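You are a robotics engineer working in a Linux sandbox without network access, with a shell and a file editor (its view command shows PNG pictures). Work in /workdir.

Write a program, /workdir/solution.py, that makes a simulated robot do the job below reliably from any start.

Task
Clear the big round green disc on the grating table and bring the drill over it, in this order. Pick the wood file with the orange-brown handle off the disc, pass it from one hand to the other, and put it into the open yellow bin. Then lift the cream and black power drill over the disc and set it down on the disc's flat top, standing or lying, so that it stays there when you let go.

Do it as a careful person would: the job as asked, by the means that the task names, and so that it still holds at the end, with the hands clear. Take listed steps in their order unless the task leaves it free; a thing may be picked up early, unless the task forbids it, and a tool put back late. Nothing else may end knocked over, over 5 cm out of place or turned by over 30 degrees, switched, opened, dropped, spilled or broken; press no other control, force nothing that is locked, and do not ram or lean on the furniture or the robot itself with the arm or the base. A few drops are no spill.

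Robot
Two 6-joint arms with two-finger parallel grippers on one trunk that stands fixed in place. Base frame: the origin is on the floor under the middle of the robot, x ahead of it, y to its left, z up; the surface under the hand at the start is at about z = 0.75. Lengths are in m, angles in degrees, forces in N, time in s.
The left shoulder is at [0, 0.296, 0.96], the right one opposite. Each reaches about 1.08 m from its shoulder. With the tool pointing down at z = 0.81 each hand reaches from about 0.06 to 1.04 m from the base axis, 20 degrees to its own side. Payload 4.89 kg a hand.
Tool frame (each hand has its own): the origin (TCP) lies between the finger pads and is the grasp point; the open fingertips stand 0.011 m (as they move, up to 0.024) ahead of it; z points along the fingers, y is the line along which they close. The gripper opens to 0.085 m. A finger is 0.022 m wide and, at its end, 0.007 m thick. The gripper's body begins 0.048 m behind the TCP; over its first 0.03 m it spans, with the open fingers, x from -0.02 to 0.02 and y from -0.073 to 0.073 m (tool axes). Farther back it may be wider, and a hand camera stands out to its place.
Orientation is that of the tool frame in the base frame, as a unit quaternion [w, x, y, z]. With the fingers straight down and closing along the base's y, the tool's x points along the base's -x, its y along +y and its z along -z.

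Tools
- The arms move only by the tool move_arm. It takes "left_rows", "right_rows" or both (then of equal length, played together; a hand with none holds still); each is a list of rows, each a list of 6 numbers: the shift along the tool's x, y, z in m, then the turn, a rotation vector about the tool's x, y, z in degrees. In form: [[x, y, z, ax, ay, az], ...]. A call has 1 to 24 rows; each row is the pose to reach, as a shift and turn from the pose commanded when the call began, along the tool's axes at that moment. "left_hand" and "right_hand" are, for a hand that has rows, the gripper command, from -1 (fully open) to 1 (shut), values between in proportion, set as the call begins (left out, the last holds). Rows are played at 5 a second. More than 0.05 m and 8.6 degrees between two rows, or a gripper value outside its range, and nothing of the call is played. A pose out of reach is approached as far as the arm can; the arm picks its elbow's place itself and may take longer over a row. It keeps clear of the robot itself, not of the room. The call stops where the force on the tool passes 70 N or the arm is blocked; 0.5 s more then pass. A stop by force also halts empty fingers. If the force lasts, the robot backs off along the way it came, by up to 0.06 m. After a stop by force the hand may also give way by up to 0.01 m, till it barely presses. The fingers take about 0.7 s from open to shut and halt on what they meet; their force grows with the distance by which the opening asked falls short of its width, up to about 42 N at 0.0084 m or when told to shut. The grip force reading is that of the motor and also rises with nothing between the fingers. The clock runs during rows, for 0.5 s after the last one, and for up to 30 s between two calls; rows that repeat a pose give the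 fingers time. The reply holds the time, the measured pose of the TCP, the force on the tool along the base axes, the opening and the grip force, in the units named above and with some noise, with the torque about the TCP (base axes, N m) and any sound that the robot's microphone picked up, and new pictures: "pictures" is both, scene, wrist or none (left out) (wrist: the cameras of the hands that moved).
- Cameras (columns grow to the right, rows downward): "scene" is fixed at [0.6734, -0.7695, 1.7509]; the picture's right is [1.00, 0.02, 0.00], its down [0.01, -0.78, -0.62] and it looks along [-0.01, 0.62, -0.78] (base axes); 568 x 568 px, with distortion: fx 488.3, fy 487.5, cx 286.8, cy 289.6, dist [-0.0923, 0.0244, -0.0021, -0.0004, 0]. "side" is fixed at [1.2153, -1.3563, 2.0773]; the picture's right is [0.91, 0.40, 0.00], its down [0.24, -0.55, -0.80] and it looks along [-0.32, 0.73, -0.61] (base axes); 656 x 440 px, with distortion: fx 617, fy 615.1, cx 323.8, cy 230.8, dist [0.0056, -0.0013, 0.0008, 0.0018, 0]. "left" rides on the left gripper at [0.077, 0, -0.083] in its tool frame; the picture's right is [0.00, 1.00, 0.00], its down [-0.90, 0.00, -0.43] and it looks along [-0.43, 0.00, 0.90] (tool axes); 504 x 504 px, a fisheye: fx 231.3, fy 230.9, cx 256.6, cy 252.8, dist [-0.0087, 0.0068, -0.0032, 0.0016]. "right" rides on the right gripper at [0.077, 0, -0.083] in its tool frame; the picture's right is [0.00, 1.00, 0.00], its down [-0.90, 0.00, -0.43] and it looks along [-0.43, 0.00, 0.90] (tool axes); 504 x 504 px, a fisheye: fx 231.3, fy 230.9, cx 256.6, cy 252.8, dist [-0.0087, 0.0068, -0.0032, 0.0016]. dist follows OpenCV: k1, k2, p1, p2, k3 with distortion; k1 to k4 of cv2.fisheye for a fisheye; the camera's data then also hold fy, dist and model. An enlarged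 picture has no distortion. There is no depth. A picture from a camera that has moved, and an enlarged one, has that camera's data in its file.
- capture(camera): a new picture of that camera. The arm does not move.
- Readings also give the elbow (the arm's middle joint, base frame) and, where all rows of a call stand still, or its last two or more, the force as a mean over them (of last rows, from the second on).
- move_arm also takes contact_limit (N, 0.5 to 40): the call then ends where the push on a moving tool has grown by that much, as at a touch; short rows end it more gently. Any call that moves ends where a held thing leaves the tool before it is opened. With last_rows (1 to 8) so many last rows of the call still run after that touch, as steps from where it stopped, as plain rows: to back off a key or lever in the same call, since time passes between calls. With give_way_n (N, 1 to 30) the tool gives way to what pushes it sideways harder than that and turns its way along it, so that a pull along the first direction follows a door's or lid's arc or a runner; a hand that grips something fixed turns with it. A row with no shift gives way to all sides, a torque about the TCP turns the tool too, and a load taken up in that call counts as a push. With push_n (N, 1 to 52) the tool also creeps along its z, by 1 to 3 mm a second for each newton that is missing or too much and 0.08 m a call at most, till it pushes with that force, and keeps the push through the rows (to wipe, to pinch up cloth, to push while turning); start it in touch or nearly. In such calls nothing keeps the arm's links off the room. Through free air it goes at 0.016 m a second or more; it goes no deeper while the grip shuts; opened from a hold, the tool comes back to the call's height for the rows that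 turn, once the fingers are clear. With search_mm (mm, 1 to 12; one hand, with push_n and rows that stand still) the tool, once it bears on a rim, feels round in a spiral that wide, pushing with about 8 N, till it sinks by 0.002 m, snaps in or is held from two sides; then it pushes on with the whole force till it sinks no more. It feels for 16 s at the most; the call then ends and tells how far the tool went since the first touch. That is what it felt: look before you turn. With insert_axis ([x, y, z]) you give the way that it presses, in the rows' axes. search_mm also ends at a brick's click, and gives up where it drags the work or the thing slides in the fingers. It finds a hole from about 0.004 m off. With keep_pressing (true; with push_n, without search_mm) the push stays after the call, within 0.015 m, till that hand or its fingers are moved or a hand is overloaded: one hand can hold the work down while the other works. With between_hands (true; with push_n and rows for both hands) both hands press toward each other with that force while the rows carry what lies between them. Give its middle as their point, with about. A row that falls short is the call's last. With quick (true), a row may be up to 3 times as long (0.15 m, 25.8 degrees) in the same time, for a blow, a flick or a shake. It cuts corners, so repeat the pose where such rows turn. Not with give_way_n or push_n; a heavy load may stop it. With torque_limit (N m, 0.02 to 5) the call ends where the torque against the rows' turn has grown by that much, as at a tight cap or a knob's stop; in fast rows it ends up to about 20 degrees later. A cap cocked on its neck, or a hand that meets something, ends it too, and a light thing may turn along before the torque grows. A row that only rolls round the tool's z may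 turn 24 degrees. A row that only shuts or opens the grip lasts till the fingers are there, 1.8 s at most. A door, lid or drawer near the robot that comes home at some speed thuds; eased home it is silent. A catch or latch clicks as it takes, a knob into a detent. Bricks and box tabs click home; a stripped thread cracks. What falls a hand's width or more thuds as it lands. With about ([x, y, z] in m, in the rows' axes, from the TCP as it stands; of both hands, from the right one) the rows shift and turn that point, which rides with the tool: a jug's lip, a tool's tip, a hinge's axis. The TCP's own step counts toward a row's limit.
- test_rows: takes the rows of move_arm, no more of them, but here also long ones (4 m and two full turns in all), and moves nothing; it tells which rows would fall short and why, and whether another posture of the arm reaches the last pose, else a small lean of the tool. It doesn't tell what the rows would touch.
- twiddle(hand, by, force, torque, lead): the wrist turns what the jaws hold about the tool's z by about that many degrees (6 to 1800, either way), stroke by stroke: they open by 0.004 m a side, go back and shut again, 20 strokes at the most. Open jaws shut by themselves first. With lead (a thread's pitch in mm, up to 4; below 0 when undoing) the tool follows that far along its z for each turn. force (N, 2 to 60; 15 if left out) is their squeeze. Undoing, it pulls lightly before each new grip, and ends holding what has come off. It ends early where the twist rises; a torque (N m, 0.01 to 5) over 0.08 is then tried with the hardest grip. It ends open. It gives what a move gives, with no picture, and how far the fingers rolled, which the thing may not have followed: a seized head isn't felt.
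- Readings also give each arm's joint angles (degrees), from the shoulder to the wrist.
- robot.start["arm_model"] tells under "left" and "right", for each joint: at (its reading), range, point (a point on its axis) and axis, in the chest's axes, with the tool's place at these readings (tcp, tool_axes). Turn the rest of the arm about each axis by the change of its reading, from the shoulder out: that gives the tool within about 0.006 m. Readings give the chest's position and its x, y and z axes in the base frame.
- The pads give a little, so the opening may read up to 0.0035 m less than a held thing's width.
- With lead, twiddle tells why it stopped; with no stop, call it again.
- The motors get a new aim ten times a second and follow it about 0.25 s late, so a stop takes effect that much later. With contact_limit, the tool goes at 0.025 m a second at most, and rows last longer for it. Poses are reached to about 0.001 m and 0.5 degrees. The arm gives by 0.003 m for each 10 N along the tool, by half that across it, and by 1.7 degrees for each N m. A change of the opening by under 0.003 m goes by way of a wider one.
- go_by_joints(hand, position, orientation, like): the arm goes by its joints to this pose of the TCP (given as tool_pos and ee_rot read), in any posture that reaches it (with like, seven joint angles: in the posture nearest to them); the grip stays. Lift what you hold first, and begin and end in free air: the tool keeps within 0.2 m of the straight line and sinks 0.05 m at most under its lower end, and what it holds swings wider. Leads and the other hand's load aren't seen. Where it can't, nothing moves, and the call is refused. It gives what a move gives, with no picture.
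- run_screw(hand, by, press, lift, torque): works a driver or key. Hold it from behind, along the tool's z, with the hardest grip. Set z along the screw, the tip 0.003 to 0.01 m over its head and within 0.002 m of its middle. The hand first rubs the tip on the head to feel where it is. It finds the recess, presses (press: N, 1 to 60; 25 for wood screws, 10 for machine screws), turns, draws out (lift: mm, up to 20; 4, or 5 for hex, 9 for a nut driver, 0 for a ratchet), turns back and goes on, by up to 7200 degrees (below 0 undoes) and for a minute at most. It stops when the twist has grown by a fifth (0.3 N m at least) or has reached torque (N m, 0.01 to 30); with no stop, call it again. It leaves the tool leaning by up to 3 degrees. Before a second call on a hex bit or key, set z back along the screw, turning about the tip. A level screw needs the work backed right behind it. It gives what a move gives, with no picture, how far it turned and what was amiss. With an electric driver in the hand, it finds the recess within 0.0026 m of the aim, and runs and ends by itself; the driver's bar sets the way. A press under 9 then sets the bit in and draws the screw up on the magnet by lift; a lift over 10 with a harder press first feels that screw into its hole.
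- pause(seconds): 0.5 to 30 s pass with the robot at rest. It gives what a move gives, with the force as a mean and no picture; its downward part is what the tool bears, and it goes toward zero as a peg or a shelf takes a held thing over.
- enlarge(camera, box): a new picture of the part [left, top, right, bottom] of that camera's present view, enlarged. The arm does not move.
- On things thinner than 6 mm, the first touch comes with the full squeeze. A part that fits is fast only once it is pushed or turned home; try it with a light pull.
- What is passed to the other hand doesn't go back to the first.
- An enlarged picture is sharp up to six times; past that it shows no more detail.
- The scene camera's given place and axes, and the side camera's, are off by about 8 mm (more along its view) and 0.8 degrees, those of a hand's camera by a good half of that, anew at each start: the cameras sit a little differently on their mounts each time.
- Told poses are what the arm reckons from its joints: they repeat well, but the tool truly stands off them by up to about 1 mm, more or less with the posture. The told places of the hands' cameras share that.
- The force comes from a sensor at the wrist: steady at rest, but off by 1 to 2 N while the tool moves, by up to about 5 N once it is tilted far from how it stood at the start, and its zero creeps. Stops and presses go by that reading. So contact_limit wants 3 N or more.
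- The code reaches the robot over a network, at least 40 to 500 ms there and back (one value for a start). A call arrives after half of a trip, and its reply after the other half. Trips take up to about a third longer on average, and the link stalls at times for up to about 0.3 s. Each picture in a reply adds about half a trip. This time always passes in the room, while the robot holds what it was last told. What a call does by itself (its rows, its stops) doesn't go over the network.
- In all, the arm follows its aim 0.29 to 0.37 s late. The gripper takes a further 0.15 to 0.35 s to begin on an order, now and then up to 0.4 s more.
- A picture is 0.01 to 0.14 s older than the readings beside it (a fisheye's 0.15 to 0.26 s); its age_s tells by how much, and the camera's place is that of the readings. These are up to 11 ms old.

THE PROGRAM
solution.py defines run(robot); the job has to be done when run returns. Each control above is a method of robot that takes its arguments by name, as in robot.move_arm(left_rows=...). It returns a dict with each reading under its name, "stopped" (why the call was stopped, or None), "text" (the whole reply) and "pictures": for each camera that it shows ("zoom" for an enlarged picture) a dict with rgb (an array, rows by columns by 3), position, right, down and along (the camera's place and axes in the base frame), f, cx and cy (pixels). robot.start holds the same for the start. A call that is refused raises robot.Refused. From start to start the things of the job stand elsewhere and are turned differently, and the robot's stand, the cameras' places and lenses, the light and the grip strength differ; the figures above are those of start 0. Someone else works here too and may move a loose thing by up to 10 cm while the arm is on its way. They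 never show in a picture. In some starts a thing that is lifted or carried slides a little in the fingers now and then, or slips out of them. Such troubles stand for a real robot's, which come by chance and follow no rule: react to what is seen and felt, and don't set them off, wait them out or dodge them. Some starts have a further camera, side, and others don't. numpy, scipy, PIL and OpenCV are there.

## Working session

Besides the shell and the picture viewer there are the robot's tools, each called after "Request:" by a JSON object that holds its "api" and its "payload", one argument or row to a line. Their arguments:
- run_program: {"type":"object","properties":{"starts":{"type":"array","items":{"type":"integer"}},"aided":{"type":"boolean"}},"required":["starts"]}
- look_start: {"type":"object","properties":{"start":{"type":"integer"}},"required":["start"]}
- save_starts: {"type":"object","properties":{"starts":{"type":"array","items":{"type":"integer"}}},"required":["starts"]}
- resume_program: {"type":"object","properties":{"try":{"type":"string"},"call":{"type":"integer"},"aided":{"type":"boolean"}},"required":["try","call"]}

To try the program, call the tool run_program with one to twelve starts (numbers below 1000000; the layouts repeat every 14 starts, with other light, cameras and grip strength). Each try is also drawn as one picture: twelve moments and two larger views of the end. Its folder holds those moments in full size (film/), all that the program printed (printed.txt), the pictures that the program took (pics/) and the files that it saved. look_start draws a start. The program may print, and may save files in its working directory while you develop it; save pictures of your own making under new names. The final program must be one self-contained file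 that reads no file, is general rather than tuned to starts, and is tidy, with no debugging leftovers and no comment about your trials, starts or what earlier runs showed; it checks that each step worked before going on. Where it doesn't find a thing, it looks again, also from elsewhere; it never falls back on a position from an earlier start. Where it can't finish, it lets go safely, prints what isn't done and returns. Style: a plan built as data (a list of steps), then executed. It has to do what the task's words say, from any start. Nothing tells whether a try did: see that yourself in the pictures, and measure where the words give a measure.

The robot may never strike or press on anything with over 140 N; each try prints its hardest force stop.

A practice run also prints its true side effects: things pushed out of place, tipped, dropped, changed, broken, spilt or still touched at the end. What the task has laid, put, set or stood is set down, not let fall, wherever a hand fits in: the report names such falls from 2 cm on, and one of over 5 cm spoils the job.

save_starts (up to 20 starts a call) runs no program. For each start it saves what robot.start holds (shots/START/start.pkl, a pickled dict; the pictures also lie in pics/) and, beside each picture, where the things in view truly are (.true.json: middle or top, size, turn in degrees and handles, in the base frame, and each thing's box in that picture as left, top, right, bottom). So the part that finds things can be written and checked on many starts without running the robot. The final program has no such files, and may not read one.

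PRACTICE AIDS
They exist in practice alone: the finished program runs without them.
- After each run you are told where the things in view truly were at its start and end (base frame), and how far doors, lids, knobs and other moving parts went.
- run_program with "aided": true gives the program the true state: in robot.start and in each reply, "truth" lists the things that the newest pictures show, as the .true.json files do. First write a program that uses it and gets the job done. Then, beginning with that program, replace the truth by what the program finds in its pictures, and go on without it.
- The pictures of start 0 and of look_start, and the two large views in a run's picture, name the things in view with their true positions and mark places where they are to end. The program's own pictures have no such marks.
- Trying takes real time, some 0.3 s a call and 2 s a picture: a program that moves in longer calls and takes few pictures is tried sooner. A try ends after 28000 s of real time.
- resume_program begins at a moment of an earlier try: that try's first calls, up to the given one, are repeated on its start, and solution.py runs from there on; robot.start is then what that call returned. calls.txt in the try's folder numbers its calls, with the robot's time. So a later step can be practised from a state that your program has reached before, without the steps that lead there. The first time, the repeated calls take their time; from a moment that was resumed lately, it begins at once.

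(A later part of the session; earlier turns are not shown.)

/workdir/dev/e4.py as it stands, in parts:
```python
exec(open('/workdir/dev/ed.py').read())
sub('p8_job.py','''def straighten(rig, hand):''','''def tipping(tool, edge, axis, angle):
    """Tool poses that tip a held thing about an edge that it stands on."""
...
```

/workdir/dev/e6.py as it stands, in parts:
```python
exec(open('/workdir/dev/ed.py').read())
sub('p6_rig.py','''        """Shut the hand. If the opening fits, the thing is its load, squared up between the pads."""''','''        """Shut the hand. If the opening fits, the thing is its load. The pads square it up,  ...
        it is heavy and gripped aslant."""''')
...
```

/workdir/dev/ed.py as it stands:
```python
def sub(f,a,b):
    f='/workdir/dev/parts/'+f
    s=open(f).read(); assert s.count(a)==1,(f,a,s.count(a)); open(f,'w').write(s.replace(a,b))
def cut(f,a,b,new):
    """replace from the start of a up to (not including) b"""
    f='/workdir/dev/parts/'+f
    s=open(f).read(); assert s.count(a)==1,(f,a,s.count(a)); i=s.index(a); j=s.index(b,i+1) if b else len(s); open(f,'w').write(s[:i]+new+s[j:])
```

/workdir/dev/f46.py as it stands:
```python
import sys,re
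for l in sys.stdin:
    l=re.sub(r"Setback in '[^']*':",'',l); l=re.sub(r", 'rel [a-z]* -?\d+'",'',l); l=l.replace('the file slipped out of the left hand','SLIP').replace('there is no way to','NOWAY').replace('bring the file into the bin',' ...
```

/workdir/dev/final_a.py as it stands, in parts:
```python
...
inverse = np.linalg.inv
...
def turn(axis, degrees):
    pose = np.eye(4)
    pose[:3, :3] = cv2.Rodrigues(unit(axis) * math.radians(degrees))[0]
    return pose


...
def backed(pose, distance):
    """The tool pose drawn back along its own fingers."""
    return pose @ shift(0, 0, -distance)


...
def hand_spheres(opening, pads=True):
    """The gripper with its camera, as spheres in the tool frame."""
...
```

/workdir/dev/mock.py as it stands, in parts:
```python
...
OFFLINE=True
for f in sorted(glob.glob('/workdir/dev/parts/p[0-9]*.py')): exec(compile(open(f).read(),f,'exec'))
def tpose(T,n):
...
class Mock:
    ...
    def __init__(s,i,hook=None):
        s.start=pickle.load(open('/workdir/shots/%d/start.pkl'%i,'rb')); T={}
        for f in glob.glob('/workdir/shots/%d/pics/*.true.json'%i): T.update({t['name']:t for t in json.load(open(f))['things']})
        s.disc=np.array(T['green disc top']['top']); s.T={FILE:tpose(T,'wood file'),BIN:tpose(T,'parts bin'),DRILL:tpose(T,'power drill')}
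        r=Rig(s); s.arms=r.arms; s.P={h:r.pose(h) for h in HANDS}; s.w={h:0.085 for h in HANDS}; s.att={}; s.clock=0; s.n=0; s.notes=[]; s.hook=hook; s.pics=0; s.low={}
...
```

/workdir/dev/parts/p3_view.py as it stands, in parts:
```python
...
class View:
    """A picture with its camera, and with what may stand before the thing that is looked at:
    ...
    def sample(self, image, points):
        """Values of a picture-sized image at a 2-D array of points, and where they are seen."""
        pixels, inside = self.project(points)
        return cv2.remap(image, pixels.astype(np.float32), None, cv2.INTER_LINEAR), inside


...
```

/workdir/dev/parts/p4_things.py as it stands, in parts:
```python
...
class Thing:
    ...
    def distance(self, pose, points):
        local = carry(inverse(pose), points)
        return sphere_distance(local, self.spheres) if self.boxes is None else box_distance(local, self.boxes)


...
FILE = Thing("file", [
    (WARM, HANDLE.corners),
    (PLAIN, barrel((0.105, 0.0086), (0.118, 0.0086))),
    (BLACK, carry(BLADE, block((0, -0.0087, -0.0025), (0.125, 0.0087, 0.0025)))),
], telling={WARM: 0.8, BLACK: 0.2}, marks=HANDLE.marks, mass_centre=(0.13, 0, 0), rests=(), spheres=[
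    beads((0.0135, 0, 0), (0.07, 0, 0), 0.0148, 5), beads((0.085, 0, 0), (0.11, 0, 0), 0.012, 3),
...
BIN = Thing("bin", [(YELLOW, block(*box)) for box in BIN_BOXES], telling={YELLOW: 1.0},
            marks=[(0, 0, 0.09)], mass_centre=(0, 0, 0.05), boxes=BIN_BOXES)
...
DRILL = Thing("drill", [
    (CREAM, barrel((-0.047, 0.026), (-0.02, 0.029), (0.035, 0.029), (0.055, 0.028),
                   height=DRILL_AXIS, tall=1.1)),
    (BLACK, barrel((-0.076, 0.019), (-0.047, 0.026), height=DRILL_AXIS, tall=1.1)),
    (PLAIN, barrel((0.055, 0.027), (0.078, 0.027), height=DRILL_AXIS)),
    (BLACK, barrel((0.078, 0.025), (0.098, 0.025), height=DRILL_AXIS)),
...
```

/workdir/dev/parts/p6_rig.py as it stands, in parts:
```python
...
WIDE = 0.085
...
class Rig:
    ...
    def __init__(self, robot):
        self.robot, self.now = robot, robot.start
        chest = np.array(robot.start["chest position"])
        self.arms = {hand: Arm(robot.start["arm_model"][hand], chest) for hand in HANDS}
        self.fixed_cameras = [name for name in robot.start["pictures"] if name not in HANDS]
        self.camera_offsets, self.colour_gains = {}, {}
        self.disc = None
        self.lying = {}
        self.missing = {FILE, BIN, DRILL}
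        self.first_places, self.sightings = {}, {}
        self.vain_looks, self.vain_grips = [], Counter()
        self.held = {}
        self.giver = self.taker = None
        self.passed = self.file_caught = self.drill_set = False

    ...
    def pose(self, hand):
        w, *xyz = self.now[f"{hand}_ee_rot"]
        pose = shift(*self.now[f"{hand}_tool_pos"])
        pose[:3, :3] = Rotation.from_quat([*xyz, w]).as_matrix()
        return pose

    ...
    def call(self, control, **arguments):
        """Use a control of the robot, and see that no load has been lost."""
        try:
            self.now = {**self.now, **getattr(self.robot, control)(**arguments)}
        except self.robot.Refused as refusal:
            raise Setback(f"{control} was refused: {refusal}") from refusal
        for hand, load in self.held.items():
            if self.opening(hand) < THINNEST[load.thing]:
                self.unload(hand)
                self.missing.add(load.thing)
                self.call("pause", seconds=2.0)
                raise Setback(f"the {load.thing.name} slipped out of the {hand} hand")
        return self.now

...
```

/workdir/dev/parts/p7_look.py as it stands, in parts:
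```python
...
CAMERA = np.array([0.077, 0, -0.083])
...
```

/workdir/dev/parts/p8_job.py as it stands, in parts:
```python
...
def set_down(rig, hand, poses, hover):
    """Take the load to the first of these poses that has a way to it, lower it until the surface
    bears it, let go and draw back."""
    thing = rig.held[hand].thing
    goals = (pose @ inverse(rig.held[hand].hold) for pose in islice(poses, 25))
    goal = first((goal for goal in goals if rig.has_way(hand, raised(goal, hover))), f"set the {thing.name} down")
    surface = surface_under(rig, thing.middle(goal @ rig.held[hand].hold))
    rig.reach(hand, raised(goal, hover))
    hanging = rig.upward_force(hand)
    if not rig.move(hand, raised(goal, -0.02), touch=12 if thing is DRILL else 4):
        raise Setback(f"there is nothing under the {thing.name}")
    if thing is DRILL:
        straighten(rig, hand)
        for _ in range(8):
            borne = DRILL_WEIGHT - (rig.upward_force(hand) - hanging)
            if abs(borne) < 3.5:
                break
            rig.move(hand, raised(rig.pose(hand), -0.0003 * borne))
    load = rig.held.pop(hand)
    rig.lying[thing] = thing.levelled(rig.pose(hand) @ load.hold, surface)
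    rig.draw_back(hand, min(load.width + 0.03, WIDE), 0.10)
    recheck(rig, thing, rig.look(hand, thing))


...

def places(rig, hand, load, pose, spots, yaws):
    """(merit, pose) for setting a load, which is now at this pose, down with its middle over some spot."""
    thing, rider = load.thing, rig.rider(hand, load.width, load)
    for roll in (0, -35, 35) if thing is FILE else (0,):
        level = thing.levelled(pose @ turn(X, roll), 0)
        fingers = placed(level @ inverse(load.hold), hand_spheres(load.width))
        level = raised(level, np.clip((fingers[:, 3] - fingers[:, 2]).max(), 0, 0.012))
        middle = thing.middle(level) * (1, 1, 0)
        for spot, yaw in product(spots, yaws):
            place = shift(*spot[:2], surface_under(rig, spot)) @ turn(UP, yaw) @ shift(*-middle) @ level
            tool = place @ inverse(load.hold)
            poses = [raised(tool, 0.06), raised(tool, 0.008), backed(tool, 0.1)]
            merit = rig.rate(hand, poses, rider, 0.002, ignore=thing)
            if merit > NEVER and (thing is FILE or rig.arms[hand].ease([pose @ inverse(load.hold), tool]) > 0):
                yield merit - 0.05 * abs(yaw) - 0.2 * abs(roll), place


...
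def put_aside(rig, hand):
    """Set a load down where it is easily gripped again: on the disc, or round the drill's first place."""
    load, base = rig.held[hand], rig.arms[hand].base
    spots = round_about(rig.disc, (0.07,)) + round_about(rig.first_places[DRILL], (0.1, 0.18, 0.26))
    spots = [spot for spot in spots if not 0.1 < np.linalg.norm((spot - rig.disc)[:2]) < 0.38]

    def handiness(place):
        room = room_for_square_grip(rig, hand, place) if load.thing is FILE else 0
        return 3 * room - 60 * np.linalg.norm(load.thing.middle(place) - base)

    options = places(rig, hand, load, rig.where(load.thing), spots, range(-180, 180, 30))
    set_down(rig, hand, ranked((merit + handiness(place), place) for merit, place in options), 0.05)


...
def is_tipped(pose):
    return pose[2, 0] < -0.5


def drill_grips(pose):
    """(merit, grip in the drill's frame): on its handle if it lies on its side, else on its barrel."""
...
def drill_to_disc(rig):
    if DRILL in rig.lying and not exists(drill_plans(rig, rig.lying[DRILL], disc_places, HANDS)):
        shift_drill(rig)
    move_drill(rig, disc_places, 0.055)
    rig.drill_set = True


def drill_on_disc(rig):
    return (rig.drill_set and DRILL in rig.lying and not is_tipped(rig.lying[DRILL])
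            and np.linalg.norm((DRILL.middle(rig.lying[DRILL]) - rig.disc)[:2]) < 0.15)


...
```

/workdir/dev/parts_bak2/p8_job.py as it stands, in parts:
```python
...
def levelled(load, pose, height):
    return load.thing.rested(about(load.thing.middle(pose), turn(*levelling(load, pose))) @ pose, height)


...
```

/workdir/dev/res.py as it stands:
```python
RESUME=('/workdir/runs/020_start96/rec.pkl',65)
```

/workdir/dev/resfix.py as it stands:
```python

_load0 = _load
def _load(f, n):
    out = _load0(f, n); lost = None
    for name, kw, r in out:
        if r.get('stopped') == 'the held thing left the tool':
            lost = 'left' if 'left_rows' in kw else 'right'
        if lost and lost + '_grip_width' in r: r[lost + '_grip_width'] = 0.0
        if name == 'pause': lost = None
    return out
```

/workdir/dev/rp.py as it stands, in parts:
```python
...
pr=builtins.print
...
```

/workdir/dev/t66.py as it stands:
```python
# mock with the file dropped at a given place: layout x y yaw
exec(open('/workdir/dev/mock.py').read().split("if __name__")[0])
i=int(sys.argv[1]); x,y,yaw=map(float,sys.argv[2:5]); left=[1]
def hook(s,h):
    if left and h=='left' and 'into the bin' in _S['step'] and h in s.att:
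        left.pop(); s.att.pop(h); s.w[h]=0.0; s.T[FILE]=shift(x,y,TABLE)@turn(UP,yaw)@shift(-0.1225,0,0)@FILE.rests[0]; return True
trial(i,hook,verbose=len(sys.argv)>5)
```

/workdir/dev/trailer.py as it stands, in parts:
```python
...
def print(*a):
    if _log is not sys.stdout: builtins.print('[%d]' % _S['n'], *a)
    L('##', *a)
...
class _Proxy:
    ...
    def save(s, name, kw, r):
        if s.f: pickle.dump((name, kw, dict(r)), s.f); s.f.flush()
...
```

View /workdir/runs/027_start96/film.png

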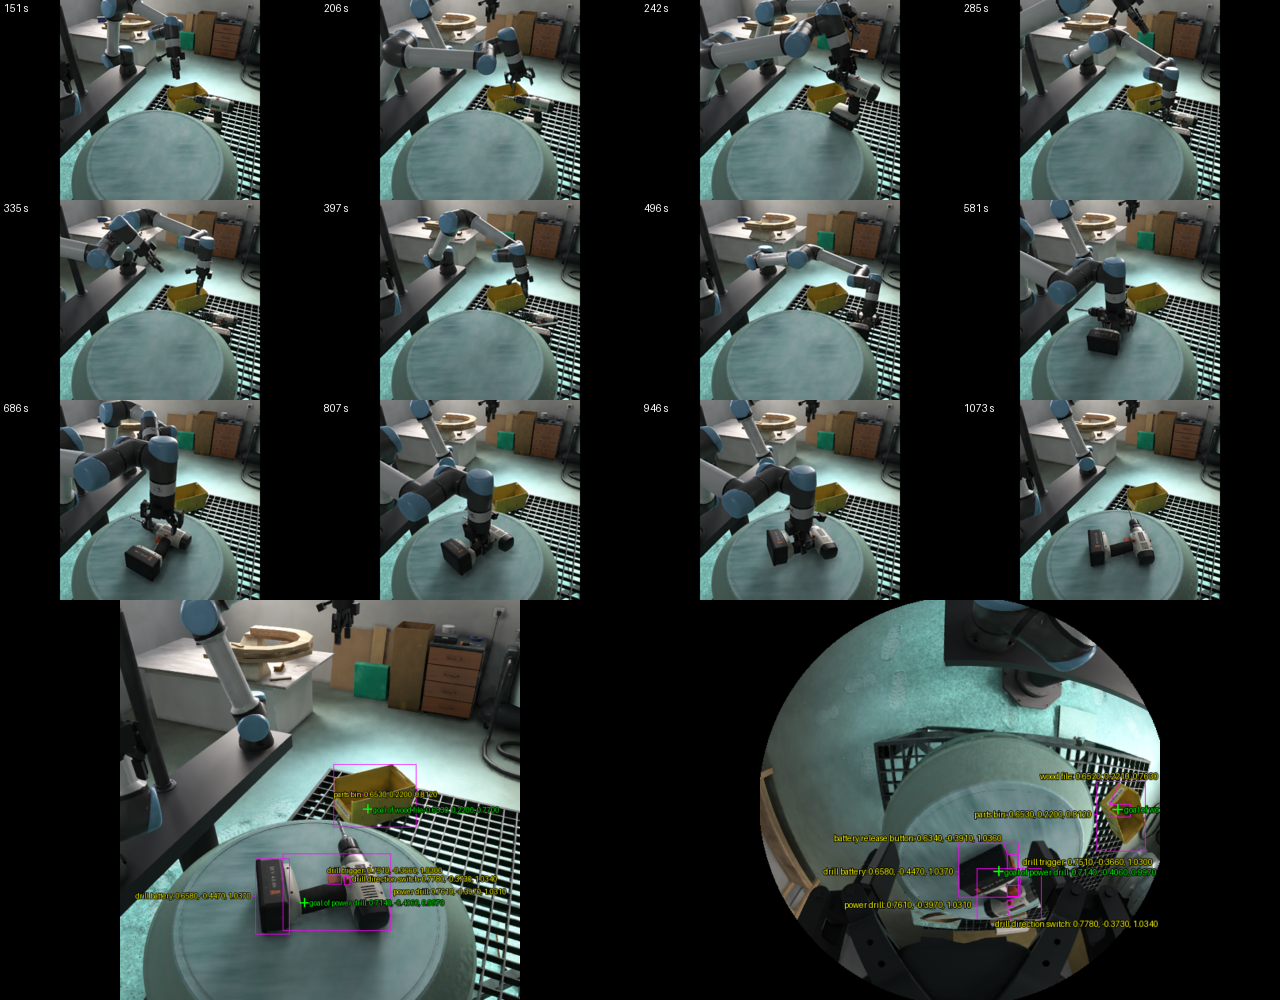

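```bash
cd /workdir; python3 - <<'E'
exec(open('/workdir/dev/ed.py').read())
sub('p8_job.py','''    spots = [spot for spot in spots if not 0.1 < np.linalg.norm((spot - rig.disc)[:2]) < 0.38]

''','''
''')
sub('p8_job.py','''    """(merit, pose) for setting a load, which is now at this pose, down with its middle over some spot."""
    thing, rider = load.thing, rig.rider(hand, load.width, load)
''','''    """(merit, pose) for setting a load, which is now at this pose, down with its middle over some spot.
    Spots near the disc's rim are left out."""
    thing, rider = load.thing, rig.rider(hand, load.width, load)
    spots = [spot for spot in spots if not 0.11 < np.linalg.norm((spot - rig.disc)[:2]) < 0.37]
''')
sub('p8_job.py','''    rig.lying[thing] = thing.levelled(rig.pose(hand) @ load.hold, surface)
''','''    rig.lying[thing] = thing.levelled(rig.pose(hand) @ load.hold, surface)
    rig.fallen.discard(thing)
''')
sub('p8_job.py','''    rig.drill_set = True
''','')
sub('p8_job.py','''    return (rig.drill_set and DRILL in rig.lying and not is_tipped(rig.lying[DRILL])
''','''    return (DRILL in rig.lying and DRILL not in rig.fallen and not is_tipped(rig.lying[DRILL])
''')
sub('p6_rig.py','''self.passed = self.file_caught = self.drill_set = False''','''self.passed = self.file_caught = False''')
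sub('p6_rig.py','''        self.missing = {FILE, BIN, DRILL}
''','''        self.missing, self.fallen = {FILE, BIN, DRILL}, set()
''')
sub('p6_rig.py','''                self.missing.add(load.thing)
''','''                self.missing.add(load.thing)
                self.fallen.add(load.thing)
''')
E
grep -n "drill_set" dev/*.py dev/parts/* | grep -v final_a | head; python3 dev/t66.py 12 0.817 -0.016 10.8 v 2>&1 | grep -E "STEP|##|drill|^12" | tail -32 | cut -c1-200
```

```text
dev/e4.py:53:sub('p8_job.py','''    return (DRILL in rig.lying and rig.drill_set
dev/e4.py:54:''','''    return (rig.drill_set and DRILL in rig.lying and not is_tipped(rig.lying[DRILL])
[0 0] STEP find the disc
[4 4] STEP check the cameras
[13 23] STEP find the bin, the file and the drill
[23 30]  likely drill 4 [('0.90/1.00', [0.866, 0.058, 0.87], 180), ('0.90/1.00', [0.866, 0.058, 0.87], 180), ('0.90/1.00', [0.866, 0.058, 0.87], 180)]
[25 34]  likely drill 1 [('0.90/1.00', [0.866, 0.058, 0.87], 180)]
[34 49] STEP pick up the file
[44 67] STEP pass the file
[56 92] STEP put the file into the bin
[60 103] ## Setback in 'put the file into the bin': the file slipped out of the left hand
[60 103] STEP find the bin, the file and the drill
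[75 128] STEP pick up the file
[78 136]  recheck drill agr 0.90 shown 1.00 moved 0.0 [0.888, 0.058, 0.75] [0.0, 0.0, 180.0]
[80 140]  recheck drill agr 0.90 shown 1.00 moved 0.0 [0.888, 0.058, 0.75] [0.0, 0.0, 180.0]
[82 143]  recheck drill agr 0.90 shown 1.00 moved 0.0 [0.888, 0.058, 0.75] [0.0, 0.0, 180.0]
[89 155]  hold right drill agr 0.90 [-0.05, 0.0, 0.2011] [-180.0, 25.0, -180.0] w 0.058
[93 162]  recheck drill agr 0.90 shown 1.00 moved 0.0 [0.987, -0.041, 0.75] [0.0, 0.0, 180.0]
[105 188] STEP put the file into the bin
[117 216] STEP set the drill on the disc
[119 221]  recheck drill agr 0.90 shown 1.00 moved 0.0 [0.987, -0.041, 0.75] [0.0, 0.0, 180.0]
[121 225]  recheck drill agr 0.90 shown 0.92 moved 0.0 [0.987, -0.041, 0.75] [0.0, 0.0, 180.0]
[123 228]  recheck drill agr 0.90 shown 0.92 moved 0.0 [0.987, -0.041, 0.75] [0.0, 0.0, 180.0]
[131 248]  hold right drill agr 0.90 [0.05, 0.0, 0.2011] [180.0, 25.0, 0.0] w 0.058
[135 254]  recheck drill agr 0.90 shown 1.00 moved 0.0 [0.734, -0.408, 0.997] [0.0, 0.0, 180.0]
[135 254] STEP take the hands away
[138 265] ## Done: the file is in the bin and the drill is on the disc.
12 t265 cpu30 calls138 pics58  ease8@126 disc-3@132 arm14@51 file3@90 bin-2@110 drill4@105 ['rel drill -5', 'shallow18', 'rel file 5', 'rel drill -5'] []
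```

```bash
cd /workdir; cat > dev/t67.py <<'E'
import glob,pickle
OFFLINE=True
for f in sorted(glob.glob('/workdir/dev/parts/p[0-9]*.py')): exec(compile(open(f).read(),f,'exec'))
from PIL import Image
tiles=[]
for i in range(14):
    s=pickle.load(open('/workdir/shots/%d/start.pkl'%i,'rb'))
    if 'side' not in s['pictures']: continue
    v=View('side',s['pictures']['side'],np.zeros(3),1.0,np.zeros((0,4)),None)
    xs=np.arange(0.2,1.6,0.004); ys=np.arange(0.9,-1.0,-0.004)
    pts=np.dstack([*np.meshgrid(xs,ys),np.full((len(ys),len(xs)),0.75)])
    im,ins=v.sample(v.rgb,pts); im=(im*ins[...,None]).clip(0,255).astype(np.uint8).copy()
    for x in (0.4,0.8,1.0,1.2): cv2.line(im,(int((x-0.2)/0.004),0),(int((x-0.2)/0.004),len(ys)),(255,0,0),1)
    for y in (0,0.4): cv2.line(im,(0,int((0.9-y)/0.004)),(len(xs),int((0.9-y)/0.004)),(255,0,0),1)
    cv2.putText(im,str(i),(5,20),0,0.7,(255,255,255),2); tiles.append(im)
print(len(tiles)); Image.fromarray(np.hstack(tiles[:4])).save('/tmp/table.png')
E
python3 dev/t67.py
```

```text
14
```

View /tmp/table.png

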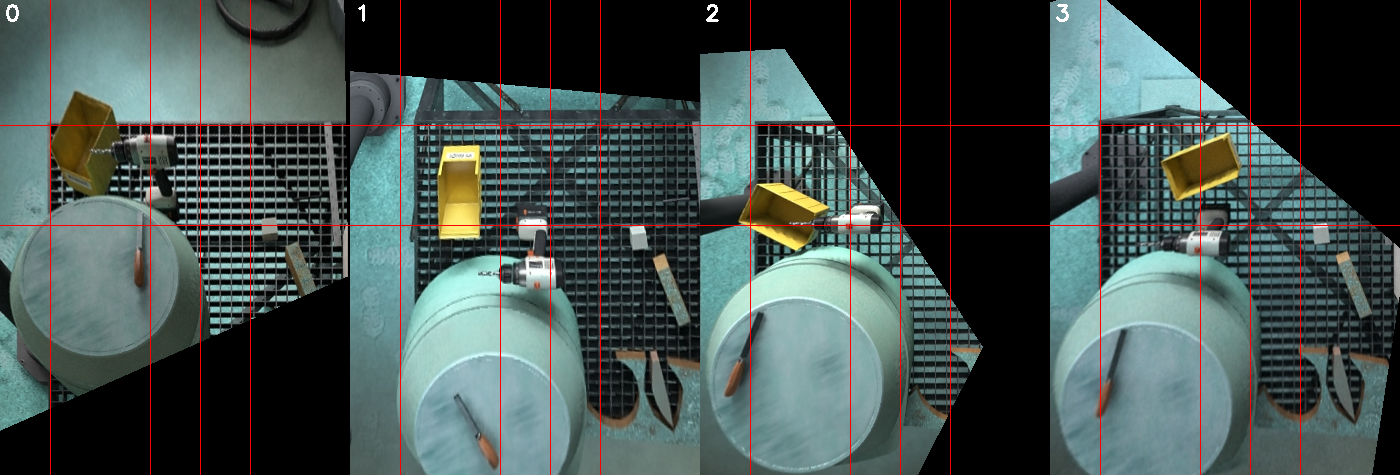

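```bash
cd /workdir; cat >> dev/t67.py <<'E'
import json
t=[cv2.resize(x[40:300,:260],None,fx=1,fy=1) for x in tiles[4:]]
Image.fromarray(np.vstack([np.hstack(t[:5]),np.hstack(t[5:])])).save('/tmp/table.png')
for i in range(14):
    T={}
    for f in glob.glob('/workdir/shots/%d/pics/*.true.json'%i): T.update({t['name']:t for t in json.load(open(f))['things']})
    print(i,T['green disc top']['top'][:2],T['power drill']['centre'][:2],T['parts bin']['centre'][:2])
E
python3 dev/t67.py
```

```text
14
0 [0.714, -0.406] [0.888, 0.058] [0.598, 0.239]
1 [0.764, -0.406] [0.938, 0.058] [0.644, 0.217]
2 [0.714, -0.406] [0.888, 0.058] [0.578, 0.063]
3 [0.714, -0.406] [0.888, 0.058] [0.845, 0.272]
4 [0.714, -0.406] [0.888, 0.058] [0.564, 0.249]
5 [0.764, -0.356] [0.938, 0.108] [0.738, 0.128]
6 [0.764, -0.456] [0.938, 0.008] [0.744, 0.23]
7 [0.764, -0.356] [0.938, 0.108] [0.69, 0.39]
8 [0.764, -0.456] [0.938, 0.008] [0.805, 0.214]
9 [0.714, -0.406] [0.888, 0.058] [0.569, 0.338]
10 [0.714, -0.406] [0.888, 0.058] [0.519, 0.191]
11 [0.714, -0.406] [0.888, 0.058] [0.649, 0.353]
12 [0.714, -0.406] [0.888, 0.058] [0.652, 0.221]
13 [0.714, -0.306] [0.888, 0.158] [0.795, 0.375]
```

View /tmp/table.png

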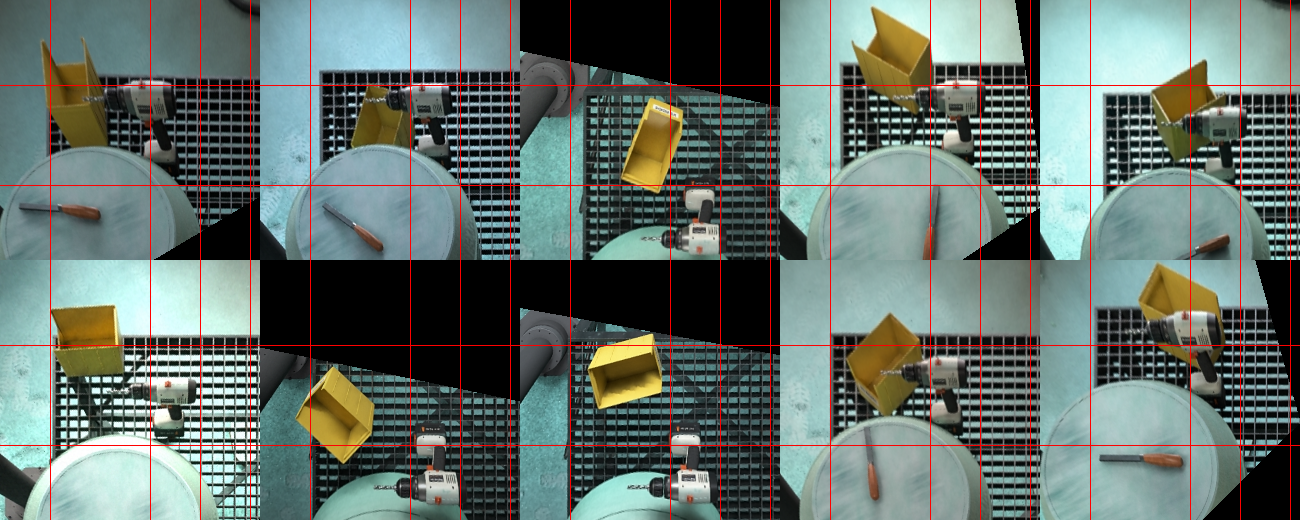

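```bash
cd /workdir; python3 - <<'E'
exec(open('/workdir/dev/ed.py').read())
sub('p8_job.py','''down with its middle over some spot.
    Spots near the disc's rim are left out."""
    thing, rider = load.thing, rig.rider(hand, load.width, load)
    spots = [spot for spot in spots if not 0.11 < np.linalg.norm((spot - rig.disc)[:2]) < 0.37]
''','''down with its middle over some spot."""
    thing, rider = load.thing, rig.rider(hand, load.width, load)
    spots = [spot for spot in spots if is_firm_ground(rig, spot)]
''')
sub('p8_job.py','''def places(rig''','''def is_firm_ground(rig, spot):
    """Whether a spot is well away from the disc's rim and the table's edges."""
    offset = (spot - rig.disc)[:2]
    return np.linalg.norm(offset) < 0.11 or (0.37 < np.linalg.norm(offset) < 0.75 and offset[0] > -0.2)


def places(rig''')
E
dev/mk.sh dev/res.py dev/resfix.py; (python3 dev/t46.py 106 8 59 36 2>&1 | python3 dev/f46.py & (python3 dev/mock.py 0 5 7 13; python3 dev/t10.py 2 3 4 9 | python3 dev/f46.py); wait)
```

```text
0 t191 cpu7 calls96 pics41  ease18@82 disc-3@89 arm14@51 file8@67 bin2@64 drill12@78 ['rel file 9', 'rel drill -5'] []
5 t242 cpu21 calls117 pics47 ROOM ease8@47 disc-3@110 arm14@72 file8@88 bin2@85 drill8@51 ['rel drill -5', 'rel file 9', 'rel drill -5'] []
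7 t191 cpu6 calls95 pics41  ease11@3 disc-3@89 arm14@52 file8@68 bin2@65 drill8@90 ['rel file 9', 'rel drill -5'] []
13 t207 cpu6 calls99 pics41  ease8@89 disc-3@92 arm14@52 file8@69 bin2@66 drill8@93 ['rel file 9', 'rel drill -5'] []
2 t284 cpu10  ease8 disc-3 arm14 file8 bin1 drill8 ['rel file 9', 'k3 [0.16, 0.5, -0.25]'] [  the drill slipped out of the right hand]
3 t262 cpu12  ease7 disc-3 arm14 file8 bin2 drill12 ['rel file 9', 'k3 [0.01, 0.51, -0.25]'] [  the drill slipped out of the right hand]
4 t284 cpu14  ease13 disc-3 arm14 file8 bin2 drill4 ['rel file 9', 'k3 [0.13, 0.44, -0.25]'] [  the drill slipped out of the right hand]
9 t218 cpu12  ease18 disc-5 arm14 file8 bin2 drill6 ['rel file 9', 'k1 [0.04, 0.39, -0.25]'] [  the drill slipped out of the right hand]
seed 106 8 t269 cpu26  ease6 disc-3 arm14 file4 bin0 drill12 ['[0.8, -0.08] gaps [40, 162, 41]', 'shallow19'] [  SLIP]
seed 8 8 t306 cpu24  ease7 disc-3 arm14 file5 bin0 drill10 ['[0.87, 0.1] gaps [167, 49, 36]'] [  SLIP,   NOWAY bin]
seed 59 3 t340 cpu38  ease8 disc-3 arm14 file5 bin2 drill12 ['[0.83, 0.14] gaps [184, 29, 34]'] [  SLIP,   NOWAY bin]
seed 36 8 t279 cpu23 ROOM ease8 disc-3 arm14 file5 bin2 drill12 ['[0.82, 0.09] gaps [185, 15, 41]', 'shallow22'] [  SLIP,   NOWAY bin]
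```

Request:
{"api": "resume_program", "payload": {
  "try": "020_start96",
  "call": 66,
  "aided": true
}}

```text
start 96: the program ran to its end; ended at 744 s after 199 calls; force stops 0; side effects: none; picture: runs/028_start96/film.png
truly, at the start (base frame, m): wood file middle [0.657, -0.297, 1.012], turned 97.0 degrees; parts bin middle [0.652, 0.221, 0.812], turned -43.0 degrees; power drill middle [0.888, 0.058, 0.888], turned 180.0 degrees; green disc top top [0.714, -0.406, 0.997], turned 0.0 degrees
truly, at the end (base frame, m): wood file middle [0.654, 0.224, 0.763], turned 75.0 degrees; parts bin middle [0.654, 0.223, 0.812], turned -44.0 degrees; power drill middle [0.973, -0.042, 0.888], turned -176.0 degrees; green disc top top [0.714, -0.406, 0.997], turned 0.0 degrees
truly, parts that move: drill chuck turns from 0 (shut) to 360 (open) degrees: 0 at the start, 0 to 0 on the way, -0 at the end; drill torque collar turns from 0 (shut) to 240 (open) degrees: 240 at the start, 240 to 240 on the way, 240 at the end; drill speed switch slides from 0 (shut) to 12 (open) mm: 0 at the start, 0 to 0 on the way, 0 at the end; drill trigger slides from 0 (shut) to 9 (open) mm: -0 at the start, -0 to -0 on the way, -0 at the end; drill direction switch slides from -5 (shut) to 5 (open) mm: 5 at the start, 5 to 5 on the way, 5 at the end; battery release button turns from 0 (shut) to 12 (open) degrees: -0 at the start, -0 to -0 on the way, -0 at the end
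[65] Setback in 'put the file into the bin': the file slipped out of the left hand
[105] Setback in 'put the file into the bin': the file slipped out of the left hand
[129] Setback in 'put the file into the bin': there is no way to bring the file into the bin
[159] Setback in 'set the drill on the disc': the right hand missed the drill
[172] Setback in 'set the drill on the disc': the right hand missed the drill
[187] Setback in 'set the drill on the disc': the right hand missed the drill
[200] Setback in 'set the drill on the disc': the right hand missed the drill
[214] Setback in 'set the drill on the disc': the right hand missed the drill
[228] Setback in 'set the drill on the disc': the right hand missed the drill
[242] Setback in 'set the drill on the disc': the right hand missed the drill
[256] Setback in 'set the drill on the disc': the right hand missed the drill
[264] Not done: set the drill on the disc; take the hands away
```

```bash
cd /workdir; sed -n '/^\[7[2-9] /,$p' runs/028_start96/log.txt | cut -c1-190 | awk 'NR<14 || (NR>52 && NR<85)'; sed -n '150,162p' runs/028_start96/calls.txt | cut -c1-200; ls runs/028_start96/pics | tail -50 | head -30
```

```text
[74 199]  recheck drill agr 0.87 shown 0.98 moved 8.4 [0.8876, 0.0588, 0.75] [0.0, 0.0, -179.4]
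[76 203]  recheck drill agr 0.87 shown 0.96 moved 7.8 [0.8886, 0.0593, 0.75] [0.0, 0.0, -177.3]
[78 207]  recheck drill agr 0.88 shown 0.87 moved 2.9 [0.89, 0.058, 0.75] [0.0, 0.0, -178.0]
[82 218]   >> ['stopped in row 4 (right hand): the force on the tool changed by as much as was asked; the '] [([0.0, 0.0, -12.9], 0.0588)]
[85 224]  hold right drill agr 0.83 [-0.0619, -0.0, 0.1978] [-180.0, 28.8, -180.0] w 0.0588
[91 238]  recheck drill agr 0.86 shown 0.98 moved 12.7 [0.974, -0.0413, 0.75] [-0.0, -0.0, -175.2]
[95 253]  recheck file agr 0.86 shown 1.00 moved 9.4 [0.6951, -0.0396, 0.764] [0.0, 0.4, 11.7]
[98 260]  recheck file agr 0.89 shown 1.00 moved 2.8 [0.6935, -0.0406, 0.764] [0.0, 0.4, 12.4]
[99 260]   >> ['stopped in row 4 (left hand): the force on the tool changed by as much as was asked; the c'] [([-0.7, 1.4, 0.6], 0.0304)]
[101 265]  recheck file agr 0.90 shown 0.98 moved 0.9 [0.6928, -0.0411, 0.764] [0.0, 0.4, 12.5]
[103 271]   ok cpu 6.6
[103 271] STEP put the file into the bin
[104 271]   >> ['heard: thud', 'stopped in row 22 (left hand): the held thing left the tool; the commanded pose is now the'] [([-0.6, 0.3, -0.2], 0.0)]
[165 443] STEP set the drill on the disc
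[167 451]  recheck drill agr 0.81 shown 1.00 moved 1.6 [0.977, -0.042, 0.75] [0.0, 0.0, -174.9]
[169 456]  recheck drill agr 0.83 shown 1.00 moved 4.4 [0.9782, -0.043, 0.75] [0.0, 0.0, -176.3]
[171 459]  recheck drill agr 0.53 shown 0.69 moved 27.5 [1.0008, -0.0555, 0.75] [0.0, 0.0, -178.0]
[172 462] ## Setback in 'set the drill on the disc': the right hand missed the drill
[172 462] STEP find the bin, the file and the drill
[176 473]  likely drill 1 [('0.86/1.00', [0.953, -0.046, 0.87], -177), ('0.86/1.00', [0.953, -0.046, 0.87], -177), ('0.72/1.00', [0.965, -0.044, 0.87], 5)]
[180 487]  two sides ['0.79', '0.79', '0.79', '0.79', '0.67', '0.66', '0.42', '0.47', '0.43'] 1.00 [0.9758, -0.0434, 0.75] [0.0, 0.0, -175.9]
[180 487]  found drill [0.976, -0.043, 0.888] truth [0.973, -0.042, 0.888] -176.0 180 [0.797, 0.98]
[180 487]   ok cpu 4.4
[180 487] STEP set the drill on the disc
[182 493]  recheck drill agr 0.82 shown 1.00 moved 2.6 [0.9772, -0.0421, 0.75] [0.0, 0.0, -175.2]
[184 498]  recheck drill agr 0.83 shown 1.00 moved 1.2 [0.978, -0.0418, 0.75] [0.0, 0.0, -175.3]
[186 501]  recheck drill agr 0.54 shown 0.69 moved 32.5 [1.0006, -0.0579, 0.75] [0.0, 0.0, -179.5]
[187 504] ## Setback in 'set the drill on the disc': the right hand missed the drill
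[187 504] STEP find the bin, the file and the drill
[189 508]  likely drill 1 [('0.84/1.00', [0.955, -0.045, 0.87], -175), ('0.84/1.00', [0.955, -0.044, 0.87], -175), ('0.79/1.00', [1.109, -0.031, 0.864], -170)]
[193 523]  two sides ['0.84', '0.83', '0.85', '0.84', '0.72', '0.73', '0.56', '0.56', '0.49', '0.50'] 1.00 [0.9757, -0.0425, 0.75] [0.0, 0.0, -174.8]
[193 523]  found drill [0.976, -0.042, 0.888] truth [0.973, -0.042, 0.888] -176.0 180 [0.797, 0.98]
[193 523]   ok cpu 4.9
[193 523] STEP set the drill on the disc
[195 532]  recheck drill agr 0.81 shown 1.00 moved 3.1 [0.9781, -0.0421, 0.75] [0.0, 0.0, -175.3]
[197 536]  recheck drill agr 0.81 shown 1.00 moved 1.5 [0.9784, -0.0424, 0.75] [0.0, 0.0, -175.7]
[199 540]  recheck drill agr 0.60 shown 0.69 moved 24.2 [1.001, -0.0489, 0.75] [0.0, 0.0, -175.3]
[200 543] ## Setback in 'set the drill on the disc': the right hand missed the drill
[200 543] STEP find the bin, the file and the drill
[203 552]  likely drill 1 [('0.82/1.00', [0.955, -0.044, 0.87], -175), ('0.82/1.00', [1.101, -0.026, 0.864], -169), ('0.82/1.00', [1.101, -0.03, 0.864], -171)]
[207 567]  two sides ['0.83', '0.84', '0.73', '0.74', '0.63', '0.63', '0.59', '0.59', '0.46', '0.48'] 1.00 [0.9757, -0.0427, 0.75] [0.0, 0.0, -175.1]
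[207 567]  found drill [0.976, -0.043, 0.888] truth [0.973, -0.042, 0.888] -176.0 180 [0.797, 0.98]
[207 567]   ok cpu 4.7
[207 567] STEP set the drill on the disc
[209 576]  recheck drill agr 0.82 shown 1.00 moved 1.9 [0.977, -0.0424, 0.75] [0.0, 0.0, -175.4]
150 401.8 s move_arm
151 404.8 s move_arm
152 405.1 s capture
153 405.7 s capture
154 411.7 s move_arm
155 412.0 s capture
156 416.1 s move_arm
157 416.4 s capture
158 419.4 s move_arm
159 419.7 s capture
160 422.8 s move_arm
161 426.2 s move_arm
162 426.5 s capture
238_right.json
238_right.png
240_right.json
240_right.png
242_right.json
242_right.png
246_right.json
246_right.png
251_left.json
251_left.png
253_right.json
253_right.png
255_right.json
255_right.png
257_right.json
257_right.png
262_right.json
262_right.png
266_left.json
266_left.png
268_right.json
268_right.png
270_right.json
270_right.png
273_right.json
273_right.png
277_right.json
277_right.png
281_left.json
281_left.png
```

```bash
cd /workdir; cat dev/rp.py; cat dev/resfix.py; python3 -c "
from PIL import Image
import numpy as np
Image.fromarray(np.hstack([np.array(Image.open('runs/028_start96/pics/%d_right.png'%n).convert('RGB')) for n in (253,255,257)])).save('/tmp/v.png')"
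```

```text
import glob,json,sys,pickle,io,os
OFFLINE=True
for f in sorted(glob.glob('/workdir/dev/parts/p[0-9]*.py')): exec(compile(open(f).read(),f,'exec'))
exec(compile(open('/workdir/dev/trailer.py').read(),'trailer','exec'))
class End(BaseException): pass
class Dead:
    class Refused(Exception): pass
    def __getattr__(s,n): raise End()
VIEWS={}
_look=Rig.look
def _lk(s,camera,*a,**k):
    v=_look(s,camera,*a,**k); v.tools={h:s.pose(h) for h in HANDS}; v.held=dict(s.held); v.lying=dict(s.lying); v.camera=camera; VIEWS[_S['n']]=v; return v
Rig.look=_lk
def replay(run_dir,n=9999,quiet=True):
    """replay the first n calls; returns the rig as it stands when call n+1 is asked for"""
    global _log
    _log=io.StringIO() if quiet else sys.stdout; old=sys.stdout; sys.stdout=_log; _S['n']=0; VIEWS.clear()
    try: _run(_Proxy(Dead(),_load('/workdir/runs/%s/rec.pkl'%run_dir,n)))
    except End: pass
    finally: sys.stdout=old
    _log=sys.stdout
    return _S['rig']
pr=builtins.print
def mont(ims,nc,out='/workdir/dev/m1.png'):
    ims=list(ims)
    while len(ims)%nc: ims.append(ims[0]*0)
    cv2.imwrite(out,np.vstack([np.hstack(ims[i:i+nc]) for i in range(0,len(ims),nc)]))
def raw(v,size=400): return cv2.resize(np.clip(v.rgb,0,255).astype(np.uint8)[:,:,::-1],(size,size),interpolation=cv2.INTER_AREA)
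def show(v,thing,P,margin=0.02,size=400):
    w=Window(v,thing,P,margin,size); im=np.clip(w.rgb,0,255).astype(np.uint8)[:,:,::-1].copy(); d=w.draw(P)
    im[~w.seen]=im[~w.seen]//2+np.array([40,0,40],np.uint8)
    e=cv2.morphologyEx(d,cv2.MORPH_GRADIENT,np.ones((2,2)))>0; im[e]=(0,255,0); return im
def showmap(v,thing,P,margin=0.02,size=400):
    w=Window(v,thing,P,margin,size); m=w.maps
    im=np.full((size,size,3),110.0)
    for c,col in ((BLACK,(0,0,0)),(CREAM,(255,255,255)),(YELLOW,(0,255,255)),(WARM,(0,0,255))): im+=(np.array(col)-im)*m[c][...,None]
    return im.astype(np.uint8)

_load0 = _load
def _load(f, n):
    out = _load0(f, n); lost = None
    for name, kw, r in out:
        if r.get('stopped') == 'the held thing left the tool':
            lost = 'left' if 'left_rows' in kw else 'right'
        if lost and lost + '_grip_width' in r: r[lost + '_grip_width'] = 0.0
        if name == 'pause': lost = None
    return out
```

View /tmp/v.png

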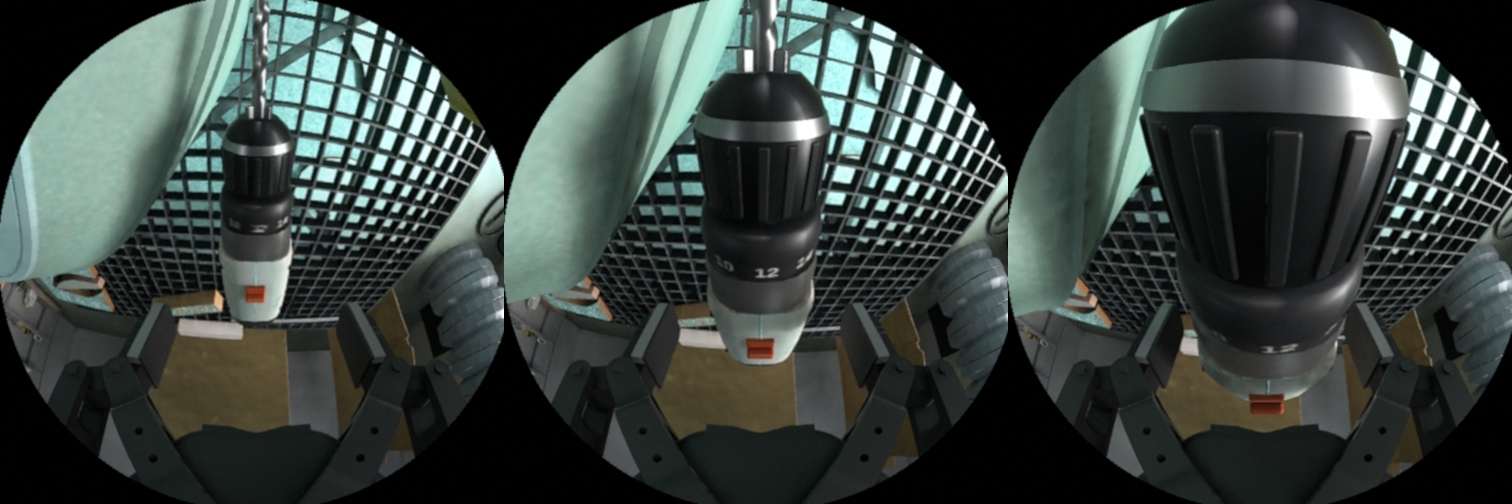

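```bash
cd /workdir; cat > dev/t68.py <<'E'
exec(open('/workdir/dev/rp.py').read())
for name,pose in (('stand',np.eye(4)),('lie',turn(X,90))):
    for m,g in drill_grips(pose):
        rider=hand_spheres(WIDE)
        cl=(DRILL.distance(inverse(g),rider[:,:3])-rider[:,3]).min()
        if cl>0.006 and m>-12: pr(name,round(m,1),g[:3,2].round(2),g[:3,0].round(2),'cl %.3f cam %.3f cam35 %.3f'%(cl,DRILL.distance(inverse(g),CAMERA[None])[0],DRILL.distance(inverse(backed(g,0.035)),CAMERA[None])[0]))
E
python3 dev/t68.py; grep -h "recheck drill" runs/02[12]_*/log.txt | awk '{print $6,$8,$10}' | sort -n | head -12
```

```text
stand -11.5 [ 0.5   0.   -0.87] [-0.87  0.   -0.5 ] cl 0.008 cam 0.024 cam35 0.058
stand -10.0 [ 0.42  0.   -0.91] [-0.91  0.   -0.42] cl 0.012 cam 0.028 cam35 0.063
stand -8.5 [ 0.34  0.   -0.94] [-0.94  0.   -0.34] cl 0.012 cam 0.034 cam35 0.069
stand -7.0 [ 0.26  0.   -0.97] [-0.97  0.   -0.26] cl 0.012 cam 0.041 cam35 0.076
stand -5.5 [ 0.17  0.   -0.98] [-0.98  0.   -0.17] cl 0.012 cam 0.048 cam35 0.083
stand -4.0 [ 0.09  0.   -1.  ] [-1.    0.   -0.09] cl 0.012 cam 0.056 cam35 0.091
stand -2.5 [ 0.  0. -1.] [-1.  0.  0.] cl 0.012 cam 0.064 cam35 0.099
stand -1.0 [-0.09  0.   -1.  ] [-1.    0.    0.09] cl 0.012 cam 0.070 cam35 0.104
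stand -11.0 [-0.09  0.   -1.  ] [ 1.    0.   -0.09] cl 0.012 cam 0.064 cam35 0.099
stand 0.5 [-0.17  0.   -0.98] [-0.98  0.    0.17] cl 0.012 cam 0.074 cam35 0.108
stand -9.5 [-0.17  0.   -0.98] [ 0.98  0.   -0.17] cl 0.012 cam 0.055 cam35 0.090
stand 2.0 [-0.26  0.   -0.97] [-0.97  0.    0.26] cl 0.012 cam 0.078 cam35 0.111
stand -8.0 [-0.26  0.   -0.97] [ 0.97  0.   -0.26] cl 0.012 cam 0.046 cam35 0.080
stand 3.5 [-0.34  0.   -0.94] [-0.94  0.    0.34] cl 0.012 cam 0.080 cam35 0.113
stand -6.5 [-0.34  0.   -0.94] [ 0.94  0.   -0.34] cl 0.012 cam 0.036 cam35 0.071
stand 5.0 [-0.42  0.   -0.91] [-0.91  0.    0.42] cl 0.012 cam 0.082 cam35 0.114
stand -5.0 [-0.42  0.   -0.91] [ 0.91  0.   -0.42] cl 0.009 cam 0.027 cam35 0.062
stand 3.5 [-0.5   0.   -0.87] [-0.87  0.    0.5 ] cl 0.012 cam 0.083 cam35 0.114
stand 2.0 [-0.57  0.   -0.82] [-0.82  0.    0.57] cl 0.012 cam 0.083 cam35 0.112
lie -4.5 [ 0.   -0.97 -0.26] [ 0.   -0.26  0.97] cl 0.013 cam 0.033 cam35 0.067
lie -9.0 [-0.26 -0.97  0.  ] [0. 0. 1.] cl 0.017 cam 0.053 cam35 0.087
lie -0.0 [ 0. -1.  0.] [0. 0. 1.] cl 0.017 cam 0.056 cam35 0.091
lie -9.0 [ 0.26 -0.97  0.  ] [0. 0. 1.] cl 0.017 cam 0.053 cam35 0.087
lie -4.5 [ 0.   -0.97  0.26] [0.   0.26 0.97] cl 0.017 cam 0.079 cam35 0.113
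lie -4.5 [ 0.   -0.97  0.26] [ 0.   -0.26 -0.97] cl 0.007 cam 0.026 cam35 0.060
lie -9.0 [ 0.26 -0.97  0.  ] [ 0.  0. -1.] cl 0.017 cam 0.043 cam35 0.077
lie -0.0 [ 0. -1.  0.] [ 0.  0. -1.] cl 0.017 cam 0.047 cam35 0.081
lie -9.0 [-0.26 -0.97  0.  ] [ 0.  0. -1.] cl 0.017 cam 0.042 cam35 0.076
lie -4.5 [ 0.   -0.97 -0.26] [ 0.    0.26 -0.97] cl 0.018 cam 0.068 cam35 0.103
lie -9.0 [ 0.   -0.87 -0.5 ] [ 0.    0.5  -0.87] cl 0.011 cam 0.089 cam35 0.119
0.83 0.84 6.2
0.88 0.89 4.8
0.88 0.92 5.8
0.89 0.88 3.9
0.89 1.00 3.6
0.89 1.00 6.1
0.89 1.00 6.9
0.90 0.89 2.7
0.90 0.96 3.7
0.90 1.00 3.2
0.92 1.00 3.3
0.92 1.00 8.3
```

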